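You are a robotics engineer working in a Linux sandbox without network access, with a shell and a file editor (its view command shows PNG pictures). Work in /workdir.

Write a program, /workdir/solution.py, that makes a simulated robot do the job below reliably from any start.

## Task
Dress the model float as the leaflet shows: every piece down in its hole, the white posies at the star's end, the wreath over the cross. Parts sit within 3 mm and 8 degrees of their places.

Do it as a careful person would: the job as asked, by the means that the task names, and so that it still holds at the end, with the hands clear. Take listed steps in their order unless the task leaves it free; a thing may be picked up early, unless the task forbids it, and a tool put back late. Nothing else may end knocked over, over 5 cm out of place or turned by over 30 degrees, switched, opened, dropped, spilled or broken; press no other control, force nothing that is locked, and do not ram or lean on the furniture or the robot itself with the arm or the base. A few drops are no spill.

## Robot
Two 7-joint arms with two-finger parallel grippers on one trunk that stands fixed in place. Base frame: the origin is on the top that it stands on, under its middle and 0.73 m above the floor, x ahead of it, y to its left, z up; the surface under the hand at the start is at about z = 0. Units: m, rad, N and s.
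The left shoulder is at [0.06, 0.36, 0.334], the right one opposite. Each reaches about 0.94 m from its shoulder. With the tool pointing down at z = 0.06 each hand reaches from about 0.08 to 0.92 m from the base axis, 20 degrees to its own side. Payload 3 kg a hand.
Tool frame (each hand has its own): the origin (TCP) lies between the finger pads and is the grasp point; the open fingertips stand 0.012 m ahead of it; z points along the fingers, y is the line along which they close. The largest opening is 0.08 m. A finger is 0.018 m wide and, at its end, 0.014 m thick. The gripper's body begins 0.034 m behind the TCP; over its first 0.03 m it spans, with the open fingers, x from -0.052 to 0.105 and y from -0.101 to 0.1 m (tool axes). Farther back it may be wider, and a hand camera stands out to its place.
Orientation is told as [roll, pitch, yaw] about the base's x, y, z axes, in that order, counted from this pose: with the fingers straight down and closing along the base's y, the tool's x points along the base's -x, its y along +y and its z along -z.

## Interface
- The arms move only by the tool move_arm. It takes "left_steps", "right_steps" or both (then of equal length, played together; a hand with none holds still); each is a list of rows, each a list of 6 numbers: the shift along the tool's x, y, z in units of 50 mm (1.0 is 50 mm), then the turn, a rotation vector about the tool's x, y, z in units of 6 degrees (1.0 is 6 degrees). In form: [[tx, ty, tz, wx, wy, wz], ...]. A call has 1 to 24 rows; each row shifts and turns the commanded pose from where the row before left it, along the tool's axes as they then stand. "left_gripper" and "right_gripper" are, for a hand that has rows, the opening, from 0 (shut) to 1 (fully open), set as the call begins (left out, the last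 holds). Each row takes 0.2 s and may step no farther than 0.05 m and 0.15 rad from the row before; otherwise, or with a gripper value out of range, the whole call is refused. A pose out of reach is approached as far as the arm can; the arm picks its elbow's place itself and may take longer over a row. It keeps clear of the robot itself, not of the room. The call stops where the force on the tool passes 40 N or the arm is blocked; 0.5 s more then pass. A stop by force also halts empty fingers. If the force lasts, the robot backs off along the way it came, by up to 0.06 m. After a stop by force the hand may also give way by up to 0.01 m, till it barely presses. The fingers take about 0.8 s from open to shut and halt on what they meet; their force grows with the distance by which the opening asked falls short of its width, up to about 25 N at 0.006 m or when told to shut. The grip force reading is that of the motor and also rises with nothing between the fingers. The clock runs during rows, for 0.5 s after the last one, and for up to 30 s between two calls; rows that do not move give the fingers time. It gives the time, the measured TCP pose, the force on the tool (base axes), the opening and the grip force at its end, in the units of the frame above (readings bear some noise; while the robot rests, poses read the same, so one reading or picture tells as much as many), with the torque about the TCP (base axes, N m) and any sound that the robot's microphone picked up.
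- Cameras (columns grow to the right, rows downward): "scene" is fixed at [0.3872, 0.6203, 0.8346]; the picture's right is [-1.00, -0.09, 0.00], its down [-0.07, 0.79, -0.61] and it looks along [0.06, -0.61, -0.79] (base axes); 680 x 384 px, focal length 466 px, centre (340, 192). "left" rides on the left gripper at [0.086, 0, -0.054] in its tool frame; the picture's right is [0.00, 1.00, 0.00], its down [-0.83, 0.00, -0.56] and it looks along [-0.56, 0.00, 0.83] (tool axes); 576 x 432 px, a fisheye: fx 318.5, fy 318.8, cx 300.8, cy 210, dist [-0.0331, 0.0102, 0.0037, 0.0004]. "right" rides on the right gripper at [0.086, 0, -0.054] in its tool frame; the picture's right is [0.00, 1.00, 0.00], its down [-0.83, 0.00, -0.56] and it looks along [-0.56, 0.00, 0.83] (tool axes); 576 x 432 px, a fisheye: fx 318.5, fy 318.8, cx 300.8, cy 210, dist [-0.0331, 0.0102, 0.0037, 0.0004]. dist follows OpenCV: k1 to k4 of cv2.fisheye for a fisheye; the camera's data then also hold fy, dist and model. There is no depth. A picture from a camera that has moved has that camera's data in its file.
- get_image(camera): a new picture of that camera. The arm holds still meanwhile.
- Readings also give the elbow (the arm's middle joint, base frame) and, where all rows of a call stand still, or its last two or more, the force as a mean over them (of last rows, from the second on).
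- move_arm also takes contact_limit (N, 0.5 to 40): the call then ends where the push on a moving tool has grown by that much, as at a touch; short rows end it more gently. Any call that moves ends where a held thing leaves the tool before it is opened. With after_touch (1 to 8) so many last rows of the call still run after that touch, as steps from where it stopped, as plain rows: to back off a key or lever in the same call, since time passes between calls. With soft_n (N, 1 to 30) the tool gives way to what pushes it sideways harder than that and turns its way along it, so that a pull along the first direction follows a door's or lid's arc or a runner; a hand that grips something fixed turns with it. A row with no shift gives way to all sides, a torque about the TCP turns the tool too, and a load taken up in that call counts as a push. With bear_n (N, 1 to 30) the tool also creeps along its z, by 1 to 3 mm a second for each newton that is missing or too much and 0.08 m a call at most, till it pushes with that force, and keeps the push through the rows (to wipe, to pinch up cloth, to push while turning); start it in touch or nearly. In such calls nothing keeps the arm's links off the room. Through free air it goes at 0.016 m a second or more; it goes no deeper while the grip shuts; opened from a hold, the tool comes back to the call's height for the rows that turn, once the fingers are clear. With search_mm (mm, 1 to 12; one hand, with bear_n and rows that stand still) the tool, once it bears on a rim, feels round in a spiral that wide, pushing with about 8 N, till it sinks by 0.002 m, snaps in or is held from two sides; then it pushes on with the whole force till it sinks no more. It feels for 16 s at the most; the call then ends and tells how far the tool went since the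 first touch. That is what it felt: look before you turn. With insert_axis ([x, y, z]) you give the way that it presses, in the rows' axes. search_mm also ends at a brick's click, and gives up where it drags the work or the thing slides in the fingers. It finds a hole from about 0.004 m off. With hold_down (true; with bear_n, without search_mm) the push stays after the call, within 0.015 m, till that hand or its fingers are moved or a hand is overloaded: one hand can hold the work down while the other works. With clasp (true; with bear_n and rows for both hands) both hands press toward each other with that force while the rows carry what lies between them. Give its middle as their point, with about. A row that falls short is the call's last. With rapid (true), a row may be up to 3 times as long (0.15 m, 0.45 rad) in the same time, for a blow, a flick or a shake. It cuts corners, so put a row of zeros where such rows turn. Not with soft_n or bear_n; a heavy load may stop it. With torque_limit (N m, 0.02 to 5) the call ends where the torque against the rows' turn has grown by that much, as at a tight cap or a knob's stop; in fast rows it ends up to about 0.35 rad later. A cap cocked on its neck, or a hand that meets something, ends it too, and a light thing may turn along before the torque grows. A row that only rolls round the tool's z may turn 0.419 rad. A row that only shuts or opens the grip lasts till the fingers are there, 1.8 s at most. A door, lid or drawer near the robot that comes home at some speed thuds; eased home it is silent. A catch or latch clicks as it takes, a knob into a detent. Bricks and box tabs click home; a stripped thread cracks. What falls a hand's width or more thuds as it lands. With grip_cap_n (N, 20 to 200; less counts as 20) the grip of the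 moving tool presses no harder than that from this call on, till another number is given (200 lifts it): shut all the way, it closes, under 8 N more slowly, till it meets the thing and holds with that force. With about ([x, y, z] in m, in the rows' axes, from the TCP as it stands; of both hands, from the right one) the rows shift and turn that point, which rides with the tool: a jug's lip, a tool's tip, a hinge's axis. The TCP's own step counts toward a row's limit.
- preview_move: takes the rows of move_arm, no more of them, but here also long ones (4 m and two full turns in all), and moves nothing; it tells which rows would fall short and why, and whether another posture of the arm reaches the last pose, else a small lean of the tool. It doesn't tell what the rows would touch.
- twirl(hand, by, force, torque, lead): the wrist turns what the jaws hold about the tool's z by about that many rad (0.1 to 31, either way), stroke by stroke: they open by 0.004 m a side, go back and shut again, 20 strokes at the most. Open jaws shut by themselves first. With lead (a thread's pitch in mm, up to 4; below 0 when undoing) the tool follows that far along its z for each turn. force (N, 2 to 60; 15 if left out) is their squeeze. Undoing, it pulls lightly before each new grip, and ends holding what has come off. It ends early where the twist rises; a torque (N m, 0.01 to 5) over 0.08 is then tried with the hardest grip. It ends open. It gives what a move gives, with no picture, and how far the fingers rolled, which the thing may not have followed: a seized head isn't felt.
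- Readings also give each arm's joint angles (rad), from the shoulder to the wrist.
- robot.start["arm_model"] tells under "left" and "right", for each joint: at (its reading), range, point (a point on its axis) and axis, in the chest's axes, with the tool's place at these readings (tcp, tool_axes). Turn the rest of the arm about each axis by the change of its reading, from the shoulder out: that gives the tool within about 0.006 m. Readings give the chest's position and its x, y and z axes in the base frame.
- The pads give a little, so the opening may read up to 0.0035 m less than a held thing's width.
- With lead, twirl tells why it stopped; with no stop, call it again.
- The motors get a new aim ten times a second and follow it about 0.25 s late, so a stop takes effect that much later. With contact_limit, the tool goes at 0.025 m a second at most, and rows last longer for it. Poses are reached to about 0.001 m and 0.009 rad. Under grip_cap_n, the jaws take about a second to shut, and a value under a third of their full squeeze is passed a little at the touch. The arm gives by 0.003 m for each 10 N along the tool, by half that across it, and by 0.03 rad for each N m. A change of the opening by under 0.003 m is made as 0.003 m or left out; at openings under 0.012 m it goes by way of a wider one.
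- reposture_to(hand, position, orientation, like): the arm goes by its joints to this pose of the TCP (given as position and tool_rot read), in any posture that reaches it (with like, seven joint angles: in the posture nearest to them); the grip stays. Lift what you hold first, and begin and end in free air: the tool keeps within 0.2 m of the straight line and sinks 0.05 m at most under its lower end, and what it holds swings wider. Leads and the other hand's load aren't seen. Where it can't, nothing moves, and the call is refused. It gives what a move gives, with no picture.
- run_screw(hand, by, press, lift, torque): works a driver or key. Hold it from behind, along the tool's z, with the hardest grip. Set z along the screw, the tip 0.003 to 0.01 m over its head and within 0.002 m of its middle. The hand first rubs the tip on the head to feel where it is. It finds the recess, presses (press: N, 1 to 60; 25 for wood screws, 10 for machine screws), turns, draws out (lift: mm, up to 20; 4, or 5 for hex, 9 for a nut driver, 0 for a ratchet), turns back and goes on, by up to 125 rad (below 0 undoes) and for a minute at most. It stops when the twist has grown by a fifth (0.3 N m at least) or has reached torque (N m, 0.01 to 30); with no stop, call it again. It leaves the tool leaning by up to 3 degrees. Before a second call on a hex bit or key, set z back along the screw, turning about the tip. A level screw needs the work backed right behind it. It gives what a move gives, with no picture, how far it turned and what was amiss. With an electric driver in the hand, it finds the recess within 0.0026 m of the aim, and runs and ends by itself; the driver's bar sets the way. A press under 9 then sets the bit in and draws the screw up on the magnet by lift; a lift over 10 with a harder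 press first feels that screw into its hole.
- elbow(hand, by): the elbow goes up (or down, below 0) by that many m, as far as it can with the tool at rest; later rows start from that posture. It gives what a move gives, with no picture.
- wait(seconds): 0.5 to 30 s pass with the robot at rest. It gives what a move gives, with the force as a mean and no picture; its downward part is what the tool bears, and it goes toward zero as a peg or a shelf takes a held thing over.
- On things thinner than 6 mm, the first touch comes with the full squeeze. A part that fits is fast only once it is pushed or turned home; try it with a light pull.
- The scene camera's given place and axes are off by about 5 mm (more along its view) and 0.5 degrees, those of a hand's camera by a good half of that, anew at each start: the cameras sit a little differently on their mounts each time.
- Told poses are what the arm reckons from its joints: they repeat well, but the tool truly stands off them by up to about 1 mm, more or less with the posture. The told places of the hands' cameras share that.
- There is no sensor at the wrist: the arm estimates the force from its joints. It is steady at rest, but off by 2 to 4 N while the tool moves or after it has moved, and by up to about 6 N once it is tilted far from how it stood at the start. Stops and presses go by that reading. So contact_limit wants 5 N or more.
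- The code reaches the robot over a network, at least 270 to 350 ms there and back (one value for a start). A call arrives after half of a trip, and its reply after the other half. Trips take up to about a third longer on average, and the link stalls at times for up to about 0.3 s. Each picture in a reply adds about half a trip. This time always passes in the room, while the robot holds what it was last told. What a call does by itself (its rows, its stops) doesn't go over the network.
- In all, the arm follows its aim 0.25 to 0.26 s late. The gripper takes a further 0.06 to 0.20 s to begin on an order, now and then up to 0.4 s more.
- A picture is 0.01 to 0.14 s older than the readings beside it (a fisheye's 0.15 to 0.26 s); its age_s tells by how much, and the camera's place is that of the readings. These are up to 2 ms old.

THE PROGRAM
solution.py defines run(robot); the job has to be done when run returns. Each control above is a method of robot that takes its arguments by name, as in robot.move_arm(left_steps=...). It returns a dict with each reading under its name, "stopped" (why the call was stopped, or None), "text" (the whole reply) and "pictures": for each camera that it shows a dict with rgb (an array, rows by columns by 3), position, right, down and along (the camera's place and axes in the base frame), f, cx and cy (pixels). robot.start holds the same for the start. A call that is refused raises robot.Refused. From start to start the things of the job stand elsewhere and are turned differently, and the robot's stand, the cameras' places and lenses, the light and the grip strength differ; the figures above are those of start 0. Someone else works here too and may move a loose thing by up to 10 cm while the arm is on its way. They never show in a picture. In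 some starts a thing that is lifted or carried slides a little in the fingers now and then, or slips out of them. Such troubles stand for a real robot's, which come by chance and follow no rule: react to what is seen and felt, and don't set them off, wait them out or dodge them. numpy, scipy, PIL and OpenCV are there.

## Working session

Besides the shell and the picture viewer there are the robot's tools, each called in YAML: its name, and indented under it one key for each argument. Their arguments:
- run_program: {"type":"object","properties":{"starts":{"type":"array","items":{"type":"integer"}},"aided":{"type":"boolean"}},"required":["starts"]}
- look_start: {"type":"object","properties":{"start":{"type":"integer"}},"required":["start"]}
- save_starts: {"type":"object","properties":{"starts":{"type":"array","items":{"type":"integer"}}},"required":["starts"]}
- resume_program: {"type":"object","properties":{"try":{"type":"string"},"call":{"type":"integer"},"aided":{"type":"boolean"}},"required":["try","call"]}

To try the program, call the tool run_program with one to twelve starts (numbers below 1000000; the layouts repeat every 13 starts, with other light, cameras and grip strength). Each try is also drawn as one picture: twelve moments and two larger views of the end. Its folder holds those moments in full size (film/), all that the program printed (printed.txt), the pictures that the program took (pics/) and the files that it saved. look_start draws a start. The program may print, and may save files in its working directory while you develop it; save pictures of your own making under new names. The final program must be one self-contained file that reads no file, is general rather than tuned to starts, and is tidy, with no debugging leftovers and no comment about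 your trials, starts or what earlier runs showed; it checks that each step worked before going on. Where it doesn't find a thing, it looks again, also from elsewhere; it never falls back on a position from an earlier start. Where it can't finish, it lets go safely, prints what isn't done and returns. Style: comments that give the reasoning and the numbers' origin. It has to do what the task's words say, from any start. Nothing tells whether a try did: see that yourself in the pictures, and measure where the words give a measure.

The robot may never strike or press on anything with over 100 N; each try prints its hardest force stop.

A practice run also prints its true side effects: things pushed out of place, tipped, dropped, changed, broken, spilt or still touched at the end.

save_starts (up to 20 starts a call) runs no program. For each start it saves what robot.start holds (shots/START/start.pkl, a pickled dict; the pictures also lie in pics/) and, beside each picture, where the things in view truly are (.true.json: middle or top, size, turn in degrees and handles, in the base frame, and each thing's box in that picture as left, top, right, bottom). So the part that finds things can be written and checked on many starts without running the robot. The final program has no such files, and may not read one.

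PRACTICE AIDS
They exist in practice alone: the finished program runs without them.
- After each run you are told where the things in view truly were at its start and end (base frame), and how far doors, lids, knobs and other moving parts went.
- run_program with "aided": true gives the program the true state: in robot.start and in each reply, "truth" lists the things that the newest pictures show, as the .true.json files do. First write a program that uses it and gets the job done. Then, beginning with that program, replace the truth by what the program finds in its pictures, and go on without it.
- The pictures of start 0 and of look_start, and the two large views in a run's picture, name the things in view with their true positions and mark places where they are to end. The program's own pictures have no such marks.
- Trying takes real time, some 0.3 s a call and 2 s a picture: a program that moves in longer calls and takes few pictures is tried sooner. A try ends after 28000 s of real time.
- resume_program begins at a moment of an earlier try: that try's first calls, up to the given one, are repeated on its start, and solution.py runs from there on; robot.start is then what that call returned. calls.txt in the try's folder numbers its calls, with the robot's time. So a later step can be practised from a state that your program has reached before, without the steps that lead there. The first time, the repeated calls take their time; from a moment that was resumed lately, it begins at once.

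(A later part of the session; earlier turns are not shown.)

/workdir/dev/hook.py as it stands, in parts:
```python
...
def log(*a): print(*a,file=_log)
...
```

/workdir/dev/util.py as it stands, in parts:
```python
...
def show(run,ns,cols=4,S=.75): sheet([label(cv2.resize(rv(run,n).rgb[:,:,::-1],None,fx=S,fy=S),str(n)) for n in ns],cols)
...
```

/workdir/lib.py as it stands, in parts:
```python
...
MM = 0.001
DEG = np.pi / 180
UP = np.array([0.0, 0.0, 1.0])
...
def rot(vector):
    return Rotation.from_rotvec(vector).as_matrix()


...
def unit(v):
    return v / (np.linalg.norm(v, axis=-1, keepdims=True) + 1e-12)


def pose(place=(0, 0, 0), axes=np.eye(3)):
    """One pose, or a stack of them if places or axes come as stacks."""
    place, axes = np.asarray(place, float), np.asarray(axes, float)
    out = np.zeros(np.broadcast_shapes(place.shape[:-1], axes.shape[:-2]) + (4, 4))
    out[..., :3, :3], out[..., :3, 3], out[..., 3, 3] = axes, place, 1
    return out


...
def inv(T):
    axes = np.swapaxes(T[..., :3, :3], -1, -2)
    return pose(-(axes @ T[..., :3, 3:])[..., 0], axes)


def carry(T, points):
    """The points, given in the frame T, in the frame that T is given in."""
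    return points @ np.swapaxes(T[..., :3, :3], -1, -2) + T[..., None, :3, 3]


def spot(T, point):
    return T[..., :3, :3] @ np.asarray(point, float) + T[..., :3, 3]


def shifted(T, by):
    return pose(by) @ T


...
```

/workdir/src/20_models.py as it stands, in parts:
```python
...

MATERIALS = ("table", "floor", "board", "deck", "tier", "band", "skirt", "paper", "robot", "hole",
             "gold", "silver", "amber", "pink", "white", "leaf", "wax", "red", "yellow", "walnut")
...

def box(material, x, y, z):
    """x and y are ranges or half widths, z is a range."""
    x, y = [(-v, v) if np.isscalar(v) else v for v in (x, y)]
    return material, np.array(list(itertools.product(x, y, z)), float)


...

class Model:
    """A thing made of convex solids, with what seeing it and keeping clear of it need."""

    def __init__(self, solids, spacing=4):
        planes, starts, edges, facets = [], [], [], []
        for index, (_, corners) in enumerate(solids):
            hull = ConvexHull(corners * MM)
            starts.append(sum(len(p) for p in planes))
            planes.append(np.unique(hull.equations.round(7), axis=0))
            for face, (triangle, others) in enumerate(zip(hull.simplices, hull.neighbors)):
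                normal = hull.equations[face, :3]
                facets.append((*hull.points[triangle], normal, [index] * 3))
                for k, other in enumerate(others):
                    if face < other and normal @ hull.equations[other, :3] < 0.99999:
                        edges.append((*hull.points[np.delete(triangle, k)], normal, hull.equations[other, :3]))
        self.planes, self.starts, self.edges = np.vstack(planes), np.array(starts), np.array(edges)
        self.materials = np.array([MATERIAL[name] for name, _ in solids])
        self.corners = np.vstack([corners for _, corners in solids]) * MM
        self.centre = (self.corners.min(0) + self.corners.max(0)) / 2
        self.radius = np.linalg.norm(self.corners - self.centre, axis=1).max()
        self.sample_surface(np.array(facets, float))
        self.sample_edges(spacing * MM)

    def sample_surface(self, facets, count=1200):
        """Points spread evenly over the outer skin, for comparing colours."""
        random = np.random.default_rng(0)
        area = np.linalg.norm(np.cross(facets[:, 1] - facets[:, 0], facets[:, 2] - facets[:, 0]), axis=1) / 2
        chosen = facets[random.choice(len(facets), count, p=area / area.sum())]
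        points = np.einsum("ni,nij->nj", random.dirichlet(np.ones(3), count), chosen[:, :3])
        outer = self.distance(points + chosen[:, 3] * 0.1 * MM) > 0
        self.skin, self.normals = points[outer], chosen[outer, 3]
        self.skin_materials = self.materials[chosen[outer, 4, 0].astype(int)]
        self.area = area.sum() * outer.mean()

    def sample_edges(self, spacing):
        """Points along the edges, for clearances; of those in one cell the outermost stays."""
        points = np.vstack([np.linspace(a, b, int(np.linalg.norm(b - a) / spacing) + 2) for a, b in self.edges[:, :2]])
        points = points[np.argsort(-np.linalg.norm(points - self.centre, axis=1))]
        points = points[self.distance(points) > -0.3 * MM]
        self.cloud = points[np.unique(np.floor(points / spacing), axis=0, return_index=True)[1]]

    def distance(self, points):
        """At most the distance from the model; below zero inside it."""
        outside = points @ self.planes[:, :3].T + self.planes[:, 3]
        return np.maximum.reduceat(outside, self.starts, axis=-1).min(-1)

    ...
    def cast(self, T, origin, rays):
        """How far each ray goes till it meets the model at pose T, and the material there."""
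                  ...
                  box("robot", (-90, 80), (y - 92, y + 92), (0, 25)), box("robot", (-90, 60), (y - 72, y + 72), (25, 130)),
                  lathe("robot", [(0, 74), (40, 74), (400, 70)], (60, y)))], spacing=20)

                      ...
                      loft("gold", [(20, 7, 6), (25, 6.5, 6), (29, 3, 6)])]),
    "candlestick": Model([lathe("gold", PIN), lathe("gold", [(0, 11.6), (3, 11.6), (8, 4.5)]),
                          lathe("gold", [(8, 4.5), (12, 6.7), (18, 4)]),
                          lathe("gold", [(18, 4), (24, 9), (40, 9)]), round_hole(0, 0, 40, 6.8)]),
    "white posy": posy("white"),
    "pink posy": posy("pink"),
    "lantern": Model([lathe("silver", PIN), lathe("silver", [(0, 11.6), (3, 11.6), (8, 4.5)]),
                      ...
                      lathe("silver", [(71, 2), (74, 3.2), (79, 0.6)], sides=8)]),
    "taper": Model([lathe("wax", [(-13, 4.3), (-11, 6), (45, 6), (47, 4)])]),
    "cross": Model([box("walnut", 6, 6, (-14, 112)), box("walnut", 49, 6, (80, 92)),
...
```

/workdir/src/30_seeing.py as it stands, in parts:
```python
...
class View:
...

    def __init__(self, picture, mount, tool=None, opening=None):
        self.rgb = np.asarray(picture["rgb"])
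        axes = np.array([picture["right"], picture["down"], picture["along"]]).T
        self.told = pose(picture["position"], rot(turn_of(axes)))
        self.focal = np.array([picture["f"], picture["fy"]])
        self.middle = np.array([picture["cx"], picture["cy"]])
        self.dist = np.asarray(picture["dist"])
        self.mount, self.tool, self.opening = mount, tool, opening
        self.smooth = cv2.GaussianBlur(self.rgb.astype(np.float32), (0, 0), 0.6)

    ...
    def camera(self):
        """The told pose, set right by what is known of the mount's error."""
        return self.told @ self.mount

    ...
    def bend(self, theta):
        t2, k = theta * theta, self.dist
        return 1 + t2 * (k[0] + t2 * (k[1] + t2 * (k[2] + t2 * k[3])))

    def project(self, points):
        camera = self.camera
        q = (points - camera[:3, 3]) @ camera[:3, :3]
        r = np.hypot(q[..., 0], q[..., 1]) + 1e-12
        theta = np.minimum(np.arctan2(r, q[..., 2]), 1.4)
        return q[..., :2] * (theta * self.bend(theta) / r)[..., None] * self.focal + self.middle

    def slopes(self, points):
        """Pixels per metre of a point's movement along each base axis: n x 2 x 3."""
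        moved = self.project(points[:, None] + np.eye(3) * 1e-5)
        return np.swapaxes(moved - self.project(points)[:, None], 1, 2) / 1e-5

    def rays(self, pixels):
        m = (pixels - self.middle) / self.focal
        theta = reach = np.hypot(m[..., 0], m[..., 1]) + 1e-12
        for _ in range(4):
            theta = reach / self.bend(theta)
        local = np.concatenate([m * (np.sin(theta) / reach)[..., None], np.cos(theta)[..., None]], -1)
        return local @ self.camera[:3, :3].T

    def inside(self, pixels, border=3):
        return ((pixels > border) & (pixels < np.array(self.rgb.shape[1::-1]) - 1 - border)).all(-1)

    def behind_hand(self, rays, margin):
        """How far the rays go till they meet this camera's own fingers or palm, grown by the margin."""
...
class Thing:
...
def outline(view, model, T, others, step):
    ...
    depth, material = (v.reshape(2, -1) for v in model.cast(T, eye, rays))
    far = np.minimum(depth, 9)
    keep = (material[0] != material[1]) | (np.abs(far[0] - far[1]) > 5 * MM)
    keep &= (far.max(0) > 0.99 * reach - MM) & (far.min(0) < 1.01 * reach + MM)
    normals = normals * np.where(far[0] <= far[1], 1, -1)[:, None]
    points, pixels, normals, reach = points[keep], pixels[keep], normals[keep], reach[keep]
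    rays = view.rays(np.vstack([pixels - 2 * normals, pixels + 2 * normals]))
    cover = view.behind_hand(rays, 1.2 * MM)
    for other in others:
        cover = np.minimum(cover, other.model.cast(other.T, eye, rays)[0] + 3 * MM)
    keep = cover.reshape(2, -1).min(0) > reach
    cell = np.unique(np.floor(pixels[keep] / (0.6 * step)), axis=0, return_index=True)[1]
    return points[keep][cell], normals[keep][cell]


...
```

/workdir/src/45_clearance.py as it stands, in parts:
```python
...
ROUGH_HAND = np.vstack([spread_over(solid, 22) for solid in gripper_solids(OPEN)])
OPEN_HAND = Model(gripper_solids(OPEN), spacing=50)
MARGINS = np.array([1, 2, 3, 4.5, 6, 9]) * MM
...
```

```bash
cd /workdir && python3 - <<'E'
p='src/20_models.py'; s=open(p).read()
a=s.index('MATERIALS = ('); b=s.index('def box(')
s=s[:a]+'''# Each material's colour in hand camera pictures, as logarithms relative to the table's colour:
# the means of red/green, blue/green and brightness, their spreads, and the slopes of
# red/green with blue/green, red/green with brightness and blue/green with brightness.
COLOURS = {
    "table": (-0.01, 0.00, -0.10, 0.019, 0.024, 0.36, 0.11, 0.00, 0.05),
    "floor": (0.22, -0.11, 0.02, 0.021, 0.032, 0.24, -0.18, -0.04, 0.16),
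    "board": (0.37, -0.24, -0.42, 0.026, 0.036, 0.32, -0.10, -0.05, 0.04),
    "deck": (0.49, -0.22, -0.59, 0.029, 0.077, 0.28, -0.41, -0.02, 0.24),
    "tier": (0.26, -0.36, -0.10, 0.019, 0.045, 0.25, -0.10, -0.03, 0.16),
    "band": (0.35, -0.70, -0.71, 0.037, 0.149, 0.34, -0.17, -0.10, 0.51),
    "skirt": (0.76, 0.12, -1.32, 0.069, 0.055, 0.27, 0.41, -0.13, 0.15),
    "hole": (0.44, -0.61, -1.62, 0.141, 0.437, 0.53, -0.10, -0.16, -0.12),
    "gold": (0.35, -0.75, -0.55, 0.058, 0.209, 0.38, -0.13, -0.13, 0.38),
    "amber": (0.50, -0.68, -0.69, 0.038, 0.311, 0.27, -0.19, -0.03, 0.70),
    "pink": (0.75, 0.38, -0.29, 0.040, 0.047, 0.32, 0.97, -0.16, 0.08),
    "white": (0.13, 0.07, 0.05, 0.028, 0.033, 0.34, -0.20, -0.04, 0.10),
    "silver": (0.13, 0.06, -0.10, 0.033, 0.040, 0.40, -0.20, -0.04, 0.10),
    "leaf": (0.10, 0.00, -1.00, 0.150, 0.100, 0.40, 0.00, 0.00, 0.00),
    "wax": (0.20, -0.16, -0.04, 0.027, 0.030, 0.31, -0.10, -0.11, 0.14),
    "red": (1.20, 0.18, -0.75, 0.063, 0.035, 0.30, 0.82, -0.15, 0.10),
    "yellow": (0.33, -0.94, -0.41, 0.022, 0.120, 0.28, -0.04, -0.06, 0.30),
    "walnut": (0.45, -0.19, -1.09, 0.059, 0.114, 0.33, -0.55, -0.04, 0.30),
}
MATERIAL = {name: i for i, name in enumerate([*COLOURS, "paper", "robot", "anything"])}


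'''+s[b:]
a=s.index('    def sample_surface'); b=s.index('    def sample_edges')
s=s[:a]+'''    def sample_skin(self, facets, count=240):
        """Points spread evenly over the outer skin, and the area that each shows toward each of SIDES."""
        random = np.random.default_rng(0)
        area = np.linalg.norm(np.cross(facets[:, 1] - facets[:, 0], facets[:, 2] - facets[:, 0]), axis=1) / 2
        chosen = facets[random.choice(len(facets), 4 * count, p=area / area.sum())]
        points = np.einsum("ni,nij->nj", random.dirichlet(np.ones(3), len(chosen)), chosen[:, :3])
        outer = self.distance(points + chosen[:, 3] * 0.1 * MM) > 0
        self.skin, chosen = points[outer][:count], chosen[outer][:count]
        self.skin_materials = self.materials[chosen[:, 4, 0].astype(int)]
        self.shown = np.maximum(SIDES @ chosen[:, 3].T, 0) * area.sum() * outer.mean() / count
        for shown, side in zip(self.shown, SIDES):
            eye = self.centre + side * 8 * self.radius
            shown *= self.cast(np.eye(4), eye, unit(self.skin - eye))[0] > np.linalg.norm(self.skin - eye, axis=1) - MM

'''+s[b:]
s=s.replace('''        self.sample_surface(np.array(facets, float))
        self.sample_edges(spacing * MM)
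''','''        if spacing:
            self.sample_skin(np.array(facets, float))
            self.sample_edges(spacing * MM)
''')
s=s.replace('''    """A thing made of convex solids, with what seeing it and keeping clear of it need."""
''','''    """A thing made of convex solids. With a spacing (mm), it also gets the points that finding it needs."""
''')
s=s.replace('class Model:','''def all_round(count):
    """Directions spread evenly over a sphere, along a golden-angle spiral."""
    z, a = np.linspace(-1, 1, count), np.arange(count) * 2.39996
    return np.stack([np.sqrt(1 - z * z) * np.cos(a), np.sqrt(1 - z * z) * np.sin(a), z], 1)


SIDES = all_round(90)


class Model:''')
s=s.replace('], spacing=20)','], spacing=None)')
s=s.replace('''[(-13, 4.3), (-11, 6), (45, 6), (47, 4)]''','''[(-14, 4.3), (-12, 6), (43.5, 6), (45.5, 4)]''')
open(p,'w').write(s)
for p in ('src/45_clearance.py','src/60_plans.py'):
    s=open(p).read().replace('spacing=50','spacing=None'); open(p,'w').write(s)
p='src/30_seeing.py'; s=open(p).read()
s=s.replace('''    def __init__(self, picture, mount, tool=None, opening=None):
        self.rgb = np.asarray(picture["rgb"])
''','''    def __init__(self, picture, mount, tool, opening, robot_parts=()):
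        self.rgb = np.asarray(picture["rgb"])
''').replace('''        self.mount, self.tool, self.opening = mount, tool, opening
''','''        self.mount, self.tool, self.opening, self.robot_parts = mount, tool, opening, robot_parts
        self.white = None  # the table's colour in this camera
''')
s=s.replace('''        camera = self.camera
        q = (points - camera[:3, 3]) @ camera[:3, :3]
        r = np.hypot(q[..., 0], q[..., 1]) + 1e-12
        theta = np.minimum(np.arctan2(r, q[..., 2]), 1.4)
        return q[..., :2] * (theta * self.bend(theta) / r)[..., None] * self.focal + self.middle
''','''        camera = self.camera
        return np.stack(self.image_of(*np.moveaxis((points - camera[:3, 3]) @ camera[:3, :3], -1, 0)), -1)

    def image_of(self, x, y, z):
        """Column and row of a point given in the camera's axes."""
        r = np.sqrt(x * x + y * y) + 1e-12
        theta = np.minimum(np.arctan2(r, z), 1.4)
        scale = theta * self.bend(theta) / r
        return x * scale * self.focal[0] + self.middle[0], y * scale * self.focal[1] + self.middle[1]
''')
s=s.replace('''        self.focal = np.array([picture["f"], picture["fy"]])
        self.middle = np.array([picture["cx"], picture["cy"]])
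        self.dist = np.asarray(picture["dist"])
''','''        self.focal = float(picture["f"]), float(picture["fy"])
        self.middle = float(picture["cx"]), float(picture["cy"])
        self.dist = [float(k) for k in picture["dist"]]
''')
s=s.replace('''    for other in others:
        cover''','''    for other in [*others, *view.robot_parts]:
        cover''')
open(p,'w').write(s)
E
cat > src/47_finding.py <<'E'

# ---------------------------------------------------------------- finding things by colour and shape

TINT_LOW, TINT_STEP, TINT_COUNT = np.array([-0.2, -1.8, -2.6]), np.array([0.015, 0.025, 0.2]), (114, 96, 18)
HALF_SIZE = np.stack(np.meshgrid(np.arange(288), np.arange(216)), -1).reshape(-1, 2) * 2.0


def likelihoods():
    """For each material and each tint, the logarithm of that tint's likelihood."""
    tint = np.indices(TINT_COUNT, np.float32).reshape(3, -1).T * np.float32(TINT_STEP) + np.float32(TINT_LOW)
    table = {}
    for name, (*mean, s_red, s_blue, s_light, red_blue, red_light, blue_light) in COLOURS.items():
        red, blue, light = (tint - np.float32(mean)).T
        far = (((red - red_blue * blue - red_light * light) / s_red) ** 2
               + ((blue - blue_light * light) / s_blue) ** 2 + (light / s_light) ** 2)
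        # Student's t with 6 degrees of freedom: its tails take in glints and deep shade.
        table[name] = 0.07 / (s_red * s_blue * s_light) * (1 + far / 6) ** -4.5
    table["anything"] = np.mean(list(table.values()), axis=0)
    table["skirt"] = np.maximum(table["skirt"], table["band"] / 2)  # it has a gilt fringe
    table["paper"] = table["robot"] = np.maximum(table["white"], table["anything"])
    # The floor of 0.05 lets a pixel that fits nothing, as on an edge, count for nothing.
    return np.log(np.array([table[name] for name in MATERIAL]) + 0.05).astype(np.float32)


LIKELIHOOD = likelihoods()


def tints(view, white):
    light = np.log(view.smooth[::2, ::2].reshape(-1, 3) * (150 / white) + 8)  # the 8 tames the grain in the dark
    return np.stack([light[:, 0] - light[:, 1], light[:, 2] - light[:, 1], light.mean(1) - np.log(158)], 1)


def table_colour(views):
    """The table is the least red of the large surfaces; its colour takes the camera's cast out."""
    rgb = np.vstack([view.smooth[::6, ::6].reshape(-1, 3) for view in views])
    rgb = rgb[rgb.min(1) > 40]
    hue = np.log(rgb[:, [0, 2]] / rgb[:, [1]])
    alike = hue[:, 0] < np.percentile(hue[:, 0], 15)
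    for _ in range(3):
        alike = np.linalg.norm(hue - np.median(hue[alike], axis=0), axis=1) < 0.04
    return np.exp(np.insert(np.median(hue[alike], axis=0), 1, 0)) * np.median(rgb[alike, 1])


class Backdrop:
    """A view at half size, with how far off and how likely each pixel is by the things known so far."""

    def __init__(self, view, table=None, things=()):
        self.view, self.rays = view, view.rays(HALF_SIZE).astype(np.float32)
        steps = np.clip((tints(view, view.white) - TINT_LOW) / TINT_STEP + 0.5, 0, np.array(TINT_COUNT) - 1)
        self.tint = np.ravel_multi_index(steps.astype(int).T, TINT_COUNT).astype(np.int32)
        self.depth = view.eye[2] / np.maximum(-self.rays[:, 2], 0.05)
        self.known = LIKELIHOOD[MATERIAL["anything"], self.tint]
        if table is not None:
            on_table = table.holds(view.eye + self.rays * self.depth[:, None], 4 * MM)
            beyond = np.max([LIKELIHOOD[MATERIAL[name], self.tint] for name in ("table", "floor", "robot")], axis=0)
            self.known = np.where(on_table, LIKELIHOOD[MATERIAL["table"], self.tint], beyond)
        self.depth = np.minimum(self.depth, view.behind_hand(self.rays, 1.5 * MM))
        self.depth[np.linalg.norm(HALF_SIZE - view.middle, axis=1) > 325] = 0  # outside the lens's circle
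        for thing in [*view.robot_parts, *things]:
            self.paint(thing)

    def paint(self, thing):
        depth, material = thing.model.cast(thing.T, self.view.eye, self.rays)
        front = depth < self.depth
        self.depth[front], self.known[front] = depth[front], LIKELIHOOD[material[front], self.tint[front]]

    def with_things(self, things):
        more = copy.copy(self)
        more.depth, more.known = self.depth.copy(), self.known.copy()
        for thing in things:
            more.paint(thing)
        return more

    def gain(self, x, y, z, materials, behind):
        """For points in the camera's axes: by how much their materials explain the picture better, and if they show."""
        column, row = (np.rint(v / 2).astype(np.int32) for v in self.view.image_of(x, y, z))
        pixel = np.clip(row, 0, 215) * 288 + np.clip(column, 0, 287)
        shows = (pixel == row * 288 + column) & (column < 288) & (np.sqrt(x * x + y * y + z * z) < self.depth[pixel] + behind)
        return np.clip(LIKELIHOOD[materials, self.tint[pixel]] - self.known[pixel], -3, 3) * shows, shows

    def gain_at(self, points, materials, behind):
        return self.gain(*carry(inv(self.view.camera), points).T, materials, behind)


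def judge(backdrops, model, poses):
    """For each pose: the gain summed over the skin that shows, and how many whole views that skin comes to."""
    total, area, views = np.zeros((3, len(poses)))
    for backdrop in backdrops:
        T = (inv(backdrop.view.camera) @ poses).astype(np.float32)
        shown = model.shown[((spot(inv(T), (0, 0, 0)) - model.centre) @ SIDES.T).argmax(1)]
        points = T[:, :3, :3] @ model.skin.T.astype(np.float32) + T[:, :3, 3:]
        gain, shows = backdrop.gain(*np.swapaxes(points, 0, 1), model.skin_materials, 3 * MM)
        total += (gain * shown).sum(1)
        area += (shows * shown).sum(1)
        views += (shows * shown).sum(1) / shown.sum(1)
    return total, total / np.maximum(area, 1e-9), views


def climb(backdrops, model, poses, spread, rounds=5):
    """The best pose near the best of these, by ever smaller random changes (three shifts, three turns)."""
    random, best = np.random.default_rng(0), poses[:0]
    best_total = np.zeros(0)
    for shrink in 0.65 ** np.arange(rounds + 1):
        totals = np.r_[best_total, judge(backdrops, model, poses)[0]]
        order = np.argsort(-totals)[:6]
        best, best_total = np.concatenate([best, poses])[order], totals[order]
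        poses = best[random.integers(len(best), size=60)]
        change = random.normal(size=(60, 6)) * spread * shrink
        centres = spot(poses, model.centre)
        poses = pose(centres + change[:, :3], rot(change[:, 3:])) @ shifted(poses, -centres)
    return best[0]


def facing(backdrops, point, count):
    """The views that show a point largest."""
    seeing = [b for b in backdrops if b.view.inside(b.view.project(point), -20)]
    return sorted(seeing, key=lambda b: np.linalg.norm(b.view.eye - point))[:count]


class Table:
    """The table top's outline: the convex hull of the largest patch that has its colour in the views."""

    def __init__(self, backdrops):
        cells = np.moveaxis(np.mgrid[-0.3:1.1:0.01, -0.9:0.9:0.01, 0:1], 0, -1)[:, :, 0]
        gain = sum(b.gain_at(cells.reshape(-1, 3), MATERIAL["table"], MM)[0] for b in backdrops)
        green = cv2.morphologyEx((gain.reshape(cells.shape[:2]) > 1).astype(np.uint8), cv2.MORPH_OPEN, np.ones((2, 2)))
        _, patches, sizes, _ = cv2.connectedComponentsWithStats(cv2.dilate(green, np.ones((9, 9))))
        largest = (patches == 1 + sizes[1:, cv2.CC_STAT_AREA].argmax()) & (green > 0)
        self.sides = ConvexHull(cells[largest][:, :2]).equations

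    def holds(self, points, margin=0.0):
        return (points[..., :2] @ self.sides[:, :2].T + self.sides[:, 2]).max(-1) < -margin


def find_fixture(backdrops, kind, model):
    """The best place for a large thing that stands flat on the table, anywhere in front of the robot."""
    x, y, yaw = np.mgrid[0.1:0.85:0.05, -0.5:0.51:0.05, 0:360:24].reshape(3, -1)
    poses = pose(np.stack([x, y, 0 * x], 1), rot(np.outer(yaw * DEG, UP)))
    totals = np.concatenate([judge(backdrops, model, part)[0] for part in np.array_split(poses, 8)])
    T = climb(backdrops, model, poses[np.argsort(-totals)[:12]], (0.02, 0.02, 0, 0, 0, 0.15), rounds=7)
    return Thing(kind, model, T) if judge(backdrops, model, T[None])[1][0] > 0.5 else None


# The materials that give each kind of piece away.
TELLTALES = {"red": ["mound"], "pink": ["pink posy"], "wax": ["taper"], "amber": ["lantern"], "walnut": ["cross"],
             "white": ["white posy", "lantern", "cross"], "gold": ["candlestick", "knocker", "wreath"]}


def unexplained(backdrops, material, allowed):
    """Places where the views agree on a material that the known things don't account for."""
    index, cell, points = MATERIAL[material], 6 * MM, [np.zeros((0, 3))]
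    for b in backdrops:
        odd = (LIKELIHOOD[index, b.tint] - b.known > 2.5).astype(np.uint8).reshape(216, 288)
        odd = np.flatnonzero(cv2.erode(odd, np.ones((2, 2))).ravel() * (b.depth > 0.1) * (b.rays[:, 2] < -0.3))
        odd = odd[::1 + len(odd) // 400]
        back = np.arange(0.004, 0.13, cell) / -b.rays[odd, 2:]
        points.append((b.view.eye + b.rays[odd, None] * (b.depth[odd, None] - back)[..., None]).reshape(-1, 3))
    points = np.unique(np.round(np.vstack(points) / cell).astype(int) + 500 @ np.eye(1, dtype=int), axis=0)
    return points
E
echo
```

```text
(no output)
```

```bash
cd /workdir && cat build.sh && wc -l src/*.py dev/*.py && cat src/10_geometry.py src/20_models.py
```

```text
#!/bin/bash
cd /workdir; cat src/[0-9]*.py > lib.py
if [ "$1" = final ]; then cp lib.py solution.py; elif [ -n "$1" ]; then cat lib.py dev/hook.py > solution.py; [ -f "$1" ] && cat "$1" >> solution.py; fi; true
   85 src/10_geometry.py
  206 src/20_models.py
  216 src/30_seeing.py
   72 src/45_clearance.py
  159 src/47_finding.py
  141 src/50_arms.py
  130 src/60_plans.py
   34 dev/ba.py
   34 dev/base.py
   26 dev/c1.py
   19 dev/c2.py
   11 dev/c3.py
    9 dev/cal.py
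   26 dev/geo.py
   24 dev/hook.py
   27 dev/kin0.py
   12 dev/mont.py
   16 dev/prof.py
   49 dev/r1.py
   11 dev/t1.py
   35 dev/t2.py
   20 dev/t3.py
   34 dev/t4.py
   11 dev/t5.py
   21 dev/t6.py
   11 dev/t7.py
    9 dev/t8.py
   13 dev/t9.py
   66 dev/util.py
 1527 total
"""Dress the model float in the order of its leaflet.

The hand cameras find the float, the two boards and every piece by fitting
solid models of them to the pictures. Each piece is taken with a grip that
clears its neighbours, passed to the other hand if it lay on its side, measured
in the fingers, pushed into its hole and looked at again.

Lengths are metres, except in the models, which are written in millimetres.
A pose is a 4 x 4 matrix.
"""
import itertools

import cv2
import numpy as np
from scipy.spatial import ConvexHull
from scipy.spatial.transform import Rotation

MM = 0.001
DEG = np.pi / 180
UP = np.array([0.0, 0.0, 1.0])
OPEN = 0.08  # the largest opening
FINGERS_DOWN = np.diag([-1.0, 1.0, -1.0])  # the tool's axes at roll = pitch = yaw = 0


# ---------------------------------------------------------------- poses

def rot(vector):
    return Rotation.from_rotvec(vector).as_matrix()


def turn_of(matrix):
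    return Rotation.from_matrix(matrix).as_rotvec()


def unit(v):
    return v / (np.linalg.norm(v, axis=-1, keepdims=True) + 1e-12)


def pose(place=(0, 0, 0), axes=np.eye(3)):
    """One pose, or a stack of them if places or axes come as stacks."""
    place, axes = np.asarray(place, float), np.asarray(axes, float)
    out = np.zeros(np.broadcast_shapes(place.shape[:-1], axes.shape[:-2]) + (4, 4))
    out[..., :3, :3], out[..., :3, 3], out[..., 3, 3] = axes, place, 1
    return out


def flat_pose(x, y, z, yaw):
    return pose((x, y, z), rot(UP * yaw))


def inv(T):
    axes = np.swapaxes(T[..., :3, :3], -1, -2)
    return pose(-(axes @ T[..., :3, 3:])[..., 0], axes)


def carry(T, points):
    """The points, given in the frame T, in the frame that T is given in."""
    return points @ np.swapaxes(T[..., :3, :3], -1, -2) + T[..., None, :3, 3]


def spot(T, point):
    return T[..., :3, :3] @ np.asarray(point, float) + T[..., :3, 3]


def shifted(T, by):
    return pose(by) @ T


def raised(T, by):
    return shifted(T, UP * by)


def angle(a, b):
    return np.arccos(np.clip(np.sum(unit(a) * unit(b), axis=-1), -1, 1))


def swing(a, b):
    """The shortest rotation that brings direction a onto direction b."""
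    return rot(unit(np.cross(a, b) + 1e-9) * angle(a, b)[..., None])


def between(A, B, share):
    turn = rot(turn_of(B[:3, :3] @ A[:3, :3].T) * share)
    return pose(A[:3, 3] + share * (B[:3, 3] - A[:3, 3]), turn @ A[:3, :3])


# ---------------------------------------------------------------- solid models

# Each material's colour in hand camera pictures, as logarithms relative to the table's colour:
# the means of red/green, blue/green and brightness, their spreads, and the slopes of
# red/green with blue/green, red/green with brightness and blue/green with brightness.
COLOURS = {
    "table": (-0.01, 0.00, -0.10, 0.019, 0.024, 0.36, 0.11, 0.00, 0.05),
    "floor": (0.22, -0.11, 0.02, 0.021, 0.032, 0.24, -0.18, -0.04, 0.16),
    "board": (0.37, -0.24, -0.42, 0.026, 0.036, 0.32, -0.10, -0.05, 0.04),
    "deck": (0.49, -0.22, -0.59, 0.029, 0.077, 0.28, -0.41, -0.02, 0.24),
    "tier": (0.26, -0.36, -0.10, 0.019, 0.045, 0.25, -0.10, -0.03, 0.16),
    "band": (0.35, -0.70, -0.71, 0.037, 0.149, 0.34, -0.17, -0.10, 0.51),
    "skirt": (0.76, 0.12, -1.32, 0.069, 0.055, 0.27, 0.41, -0.13, 0.15),
    "hole": (0.44, -0.61, -1.62, 0.141, 0.437, 0.53, -0.10, -0.16, -0.12),
    "gold": (0.35, -0.75, -0.55, 0.058, 0.209, 0.38, -0.13, -0.13, 0.38),
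    "amber": (0.50, -0.68, -0.69, 0.038, 0.311, 0.27, -0.19, -0.03, 0.70),
    "pink": (0.75, 0.38, -0.29, 0.040, 0.047, 0.32, 0.97, -0.16, 0.08),
    "white": (0.13, 0.07, 0.05, 0.028, 0.033, 0.34, -0.20, -0.04, 0.10),
    "silver": (0.13, 0.06, -0.10, 0.033, 0.040, 0.40, -0.20, -0.04, 0.10),
    "leaf": (0.10, 0.00, -1.00, 0.150, 0.100, 0.40, 0.00, 0.00, 0.00),
    "wax": (0.20, -0.16, -0.04, 0.027, 0.030, 0.31, -0.10, -0.11, 0.14),
    "red": (1.20, 0.18, -0.75, 0.063, 0.035, 0.30, 0.82, -0.15, 0.10),
    "yellow": (0.33, -0.94, -0.41, 0.022, 0.120, 0.28, -0.04, -0.06, 0.30),
    "walnut": (0.45, -0.19, -1.09, 0.059, 0.114, 0.33, -0.55, -0.04, 0.30),
}
MATERIAL = {name: i for i, name in enumerate([*COLOURS, "paper", "robot", "anything"])}


def box(material, x, y, z):
    """x and y are ranges or half widths, z is a range."""
    x, y = [(-v, v) if np.isscalar(v) else v for v in (x, y)]
    return material, np.array(list(itertools.product(x, y, z)), float)


def lathe(material, profile, at=(0, 0), sides=16):
    """A convex turned body from its (height, radius) outline."""
    a = np.arange(sides) * 2 * np.pi / sides
    grow = 2 / (1 + np.cos(np.pi / sides))  # the polygon straddles the true circle
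    return material, np.array([(at[0] + grow * r * c, at[1] + grow * r * s, z)
                               for z, r in profile for c, s in zip(np.cos(a), np.sin(a))])


def loft(material, layers):
    """A convex body through rectangles, each (height, half x, half y)."""
    return material, np.array([(*corner, z) for z, x, y in layers for corner in four(x, y)], float)


def four(x, y):
    return [(sx * x, sy * y) for sy in (-1, 1) for sx in (-1, 1)]


def round_hole(x, y, z, radius):
    """A hole is drawn as a dark skin on the face that it is in."""
    return lathe("hole", [(z - 0.02, radius), (z + 0.02, radius)], (x, y), 12)


def square_hole(x, y, z, half_x, half_y):
    return box("hole", (x - half_x, x + half_x), (y - half_y, y + half_y), (z - 0.02, z + 0.02))


def all_round(count):
    """Directions spread evenly over a sphere, along a golden-angle spiral."""
    z, a = np.linspace(-1, 1, count), np.arange(count) * 2.39996
    return np.stack([np.sqrt(1 - z * z) * np.cos(a), np.sqrt(1 - z * z) * np.sin(a), z], 1)


SIDES = all_round(90)


class Model:
    """A thing made of convex solids. With a spacing (mm), it also gets the points that finding it needs."""

    def __init__(self, solids, spacing=4):
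        planes, starts, edges, facets = [], [], [], []
        for index, (_, corners) in enumerate(solids):
            hull = ConvexHull(corners * MM)
            starts.append(sum(len(p) for p in planes))
            planes.append(np.unique(hull.equations.round(7), axis=0))
            for face, (triangle, others) in enumerate(zip(hull.simplices, hull.neighbors)):
                normal = hull.equations[face, :3]
                facets.append((*hull.points[triangle], normal, [index] * 3))
                for k, other in enumerate(others):
                    if face < other and normal @ hull.equations[other, :3] < 0.99999:
                        edges.append((*hull.points[np.delete(triangle, k)], normal, hull.equations[other, :3]))
        self.planes, self.starts, self.edges = np.vstack(planes), np.array(starts), np.array(edges)
        self.materials = np.array([MATERIAL[name] for name, _ in solids])
        self.corners = np.vstack([corners for _, corners in solids]) * MM
        self.centre = (self.corners.min(0) + self.corners.max(0)) / 2
        self.radius = np.linalg.norm(self.corners - self.centre, axis=1).max()
        if spacing:
            self.sample_skin(np.array(facets, float))
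            self.sample_edges(spacing * MM)

    def sample_skin(self, facets, count=240):
        """Points spread evenly over the outer skin, and the area that each shows toward each of SIDES."""
        random = np.random.default_rng(0)
        area = np.linalg.norm(np.cross(facets[:, 1] - facets[:, 0], facets[:, 2] - facets[:, 0]), axis=1) / 2
        chosen = facets[random.choice(len(facets), 4 * count, p=area / area.sum())]
        points = np.einsum("ni,nij->nj", random.dirichlet(np.ones(3), len(chosen)), chosen[:, :3])
        outer = self.distance(points + chosen[:, 3] * 0.1 * MM) > 0
        self.skin, chosen = points[outer][:count], chosen[outer][:count]
        self.skin_materials = self.materials[chosen[:, 4, 0].astype(int)]
        self.shown = np.maximum(SIDES @ chosen[:, 3].T, 0) * area.sum() * outer.mean() / count
        for shown, side in zip(self.shown, SIDES):
            eye = self.centre + side * 8 * self.radius
            shown *= self.cast(np.eye(4), eye, unit(self.skin - eye))[0] > np.linalg.norm(self.skin - eye, axis=1) - MM

    def sample_edges(self, spacing):
        """Points along the edges, for clearances; of those in one cell the outermost stays."""
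        points = np.vstack([np.linspace(a, b, int(np.linalg.norm(b - a) / spacing) + 2) for a, b in self.edges[:, :2]])
        points = points[np.argsort(-np.linalg.norm(points - self.centre, axis=1))]
        points = points[self.distance(points) > -0.3 * MM]
        self.cloud = points[np.unique(np.floor(points / spacing), axis=0, return_index=True)[1]]

    def distance(self, points):
        """At most the distance from the model; below zero inside it."""
        outside = points @ self.planes[:, :3].T + self.planes[:, 3]
        return np.maximum.reduceat(outside, self.starts, axis=-1).min(-1)

    def tops(self, T, xy):
        """The model's highest point over each place, -inf where it isn't."""
        normals = self.planes[:, :3] @ T[:3, :3].T
        slope = np.where(np.abs(normals[:, 2]) < 1e-6, 1e-6, normals[:, 2])
        meet = (-(xy @ normals[:, :2].T + self.planes[:, 3] - normals @ T[:3, 3]) / slope).astype(np.float32)
        top = np.minimum.reduceat(np.where(slope > 0, meet, np.inf), self.starts, axis=1)
        bottom = np.maximum.reduceat(np.where(slope < 0, meet, -np.inf), self.starts, axis=1)
        return np.where(top >= bottom, top, -np.inf).max(1)

    def cast(self, T, origin, rays):
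        """How far each ray goes till it meets the model at pose T, and the material there."""
        origin, rays = spot(inv(T), origin), rays @ T[:3, :3]
        depth, material = np.full(len(rays), np.inf), np.full(len(rays), -1)
        to_centre = self.centre - origin
        near = np.flatnonzero((rays @ to_centre) ** 2 > to_centre @ to_centre - self.radius ** 2)
        height = (self.planes[:, :3] @ origin + self.planes[:, 3]).astype(np.float32)
        for part in np.array_split(near, 1 + len(near) * len(height) // 400000):
            slope = (rays[part] @ self.planes[:, :3].T + 1e-12).astype(np.float32)
            meet = -height / slope
            enter = np.maximum.reduceat(np.where(slope < 0, meet, -np.inf), self.starts, axis=1)
            leave = np.minimum.reduceat(np.where(slope > 0, meet, np.inf), self.starts, axis=1)
            enter[(enter > leave) | (enter < 0)] = np.inf
            depth[part], material[part] = enter.min(1), self.materials[enter.argmin(1)]
        return depth, np.where(np.isfinite(depth), material, -1)


# All sizes are the kit's own, measured from hand camera pictures of its parts.
# The float's frame lies on the table under its middle; the star's end, which
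# has the knocker's slot, is at -y.
DECK, TIER, BOARD_TOP = 80, 108, 20
LANTERN_HOLES, POSY_HOLES, STICK_HOLES, SLOT = four(83, 127), four(83, 46), four(34, 72), (0, -127)
FLOAT = Model(
    [box("skirt", 102, 147, (0, 58)), box("band", 105, 150, (58, DECK - 0.3)), box("deck", 105, 150, (DECK - 0.3, DECK)),
     box("band", 56, 95, (DECK, TIER - 0.3)), box("tier", 56, 95, (TIER - 0.3, TIER)),
     square_hole(0, 0, TIER, 9.5, 9.5), square_hole(*SLOT, DECK, 9.5, 4.5)]
    + [round_hole(x, y, DECK, 4.8) for x, y in LANTERN_HOLES + POSY_HOLES]
    + [round_hole(x, y, TIER, 4.8) for x, y in STICK_HOLES], spacing=6)
BOARD = Model([box("board", 90, 140, (0, BOARD_TOP))], spacing=6)
BOARD_HOLES = [(x, y) for x in (-62, 0, 62) for y in (-102, -34, 34, 102)]
# The leaflet, an A3 card, leans back by 30 degrees; its frame lies under the middle of its lower edge.
LEAFLET = Model([("paper", np.array([(x, y, z) for x in (-212, 212) for y, z in
                                     ((0, 0), (150, 260), (153, 258), (3, 0))], float))], spacing=8)
# The robot's own fixed parts in the base frame: the trunk's post with its foot and plate, and the arms' feet.
STAND = Model([lathe("robot", [(0, 50), (60, 50)], (10, 3)), box("robot", (-65, 65), 35, (60, 130)),
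               lathe("robot", [(130, 26), (900, 26)])]
              + [solid for y in (-360, 360) for solid in (
                  box("robot", (-90, 80), (y - 92, y + 92), (0, 25)), box("robot", (-90, 60), (y - 72, y + 72), (25, 130)),
                  lathe("robot", [(0, 74), (40, 74), (400, 70)], (60, y)))], spacing=None)

# A piece's frame has z along its axis and its origin where it rests on the
# face that it is stuck into; its pin is below that.
PIN = [(-12, 2.5), (-10, 4), (0, 4)]


def posy(colour):
    return Model([lathe("silver", PIN), lathe(colour, [(0, 11), (3, 11), (8, 6)]),
                  lathe(colour, [(8, 6), (14, 11), (26, 11), (30, 8.5)]), lathe(colour, [(30, 8.5), (35, 11.5)]),
                  lathe("leaf", [(35, 12), (37, 12)]), lathe(colour, [(37, 11.5), (40, 13.6), (45, 13.8), (48.5, 10)]),
                  lathe(colour, [(48.5, 8), (51, 9.5), (55, 9), (58.5, 4)])])


MODELS = {
    "mound": Model([box("red", 8.8, 8.8, (-12, 0)),
                    lathe("red", [(0, 26), (8, 26.5), (16, 22), (23, 16), (28.5, 10)]), square_hole(0, 0, 28.5, 6.5, 6.5)]),
    "knocker": Model([box("gold", 8.8, 3.8, (-12, 0)), box("walnut", 21, 9, (0, 5)),
                      loft("gold", [(5, 18.3, 6), (14, 18.3, 6), (17.5, 14.5, 6), (20, 7, 6)]),
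                      loft("gold", [(20, 7, 6), (25, 6.5, 6), (29, 3, 6)])]),
    "candlestick": Model([lathe("gold", PIN), lathe("gold", [(0, 11.6), (3, 11.6), (8, 4.5)]),
                          lathe("gold", [(8, 4.5), (12, 6.7), (18, 4)]),
                          lathe("gold", [(18, 4), (24, 9), (40, 9)]), round_hole(0, 0, 40, 6.8)]),
    "white posy": posy("white"),
    "pink posy": posy("pink"),
    "lantern": Model([lathe("silver", PIN), lathe("silver", [(0, 11.6), (3, 11.6), (8, 4.5)]),
                      lathe("silver", [(8, 4.5), (20, 4.5)]), lathe("silver", [(20, 4.5), (25, 12), (28, 12)]),
                      lathe("amber", [(28, 11.3), (56, 11.3)]), lathe("silver", [(56, 13.2), (58, 13.2), (71, 2.5)]),
                      lathe("silver", [(71, 2), (74, 3.2), (79, 0.6)], sides=8)]),
    "taper": Model([lathe("wax", [(-14, 4.3), (-12, 6), (43.5, 6), (45.5, 4)])]),
    "cross": Model([box("walnut", 6, 6, (-14, 112)), box("walnut", 49, 6, (80, 92)),
                    loft("gold", [(111, 6.5, 6.5), (118, 6.5, 6.5), (126, 2, 2)])]
                   + [box("gold", (s * 49, s * 54), 6.5, (79.5, 92.5)) for s in (-1, 1)]
                   + [box("white", (s * 28, s * 40), 7, (80, 93)) for s in (-1, 1)]
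                   + [box("white", (s * 28, s * 40.5), (t * 6, t * 7), (35, 80)) for s, t in four(1, 1)]),
    "wreath": Model([lathe("yellow", [(0, 15.3), (14, 15.3)]), lathe("yellow", [(3, 15), (5.5, 19.2), (8.5, 19.2), (11, 15)]),
                     round_hole(0, 0, 14, 9.4)]),
}
```

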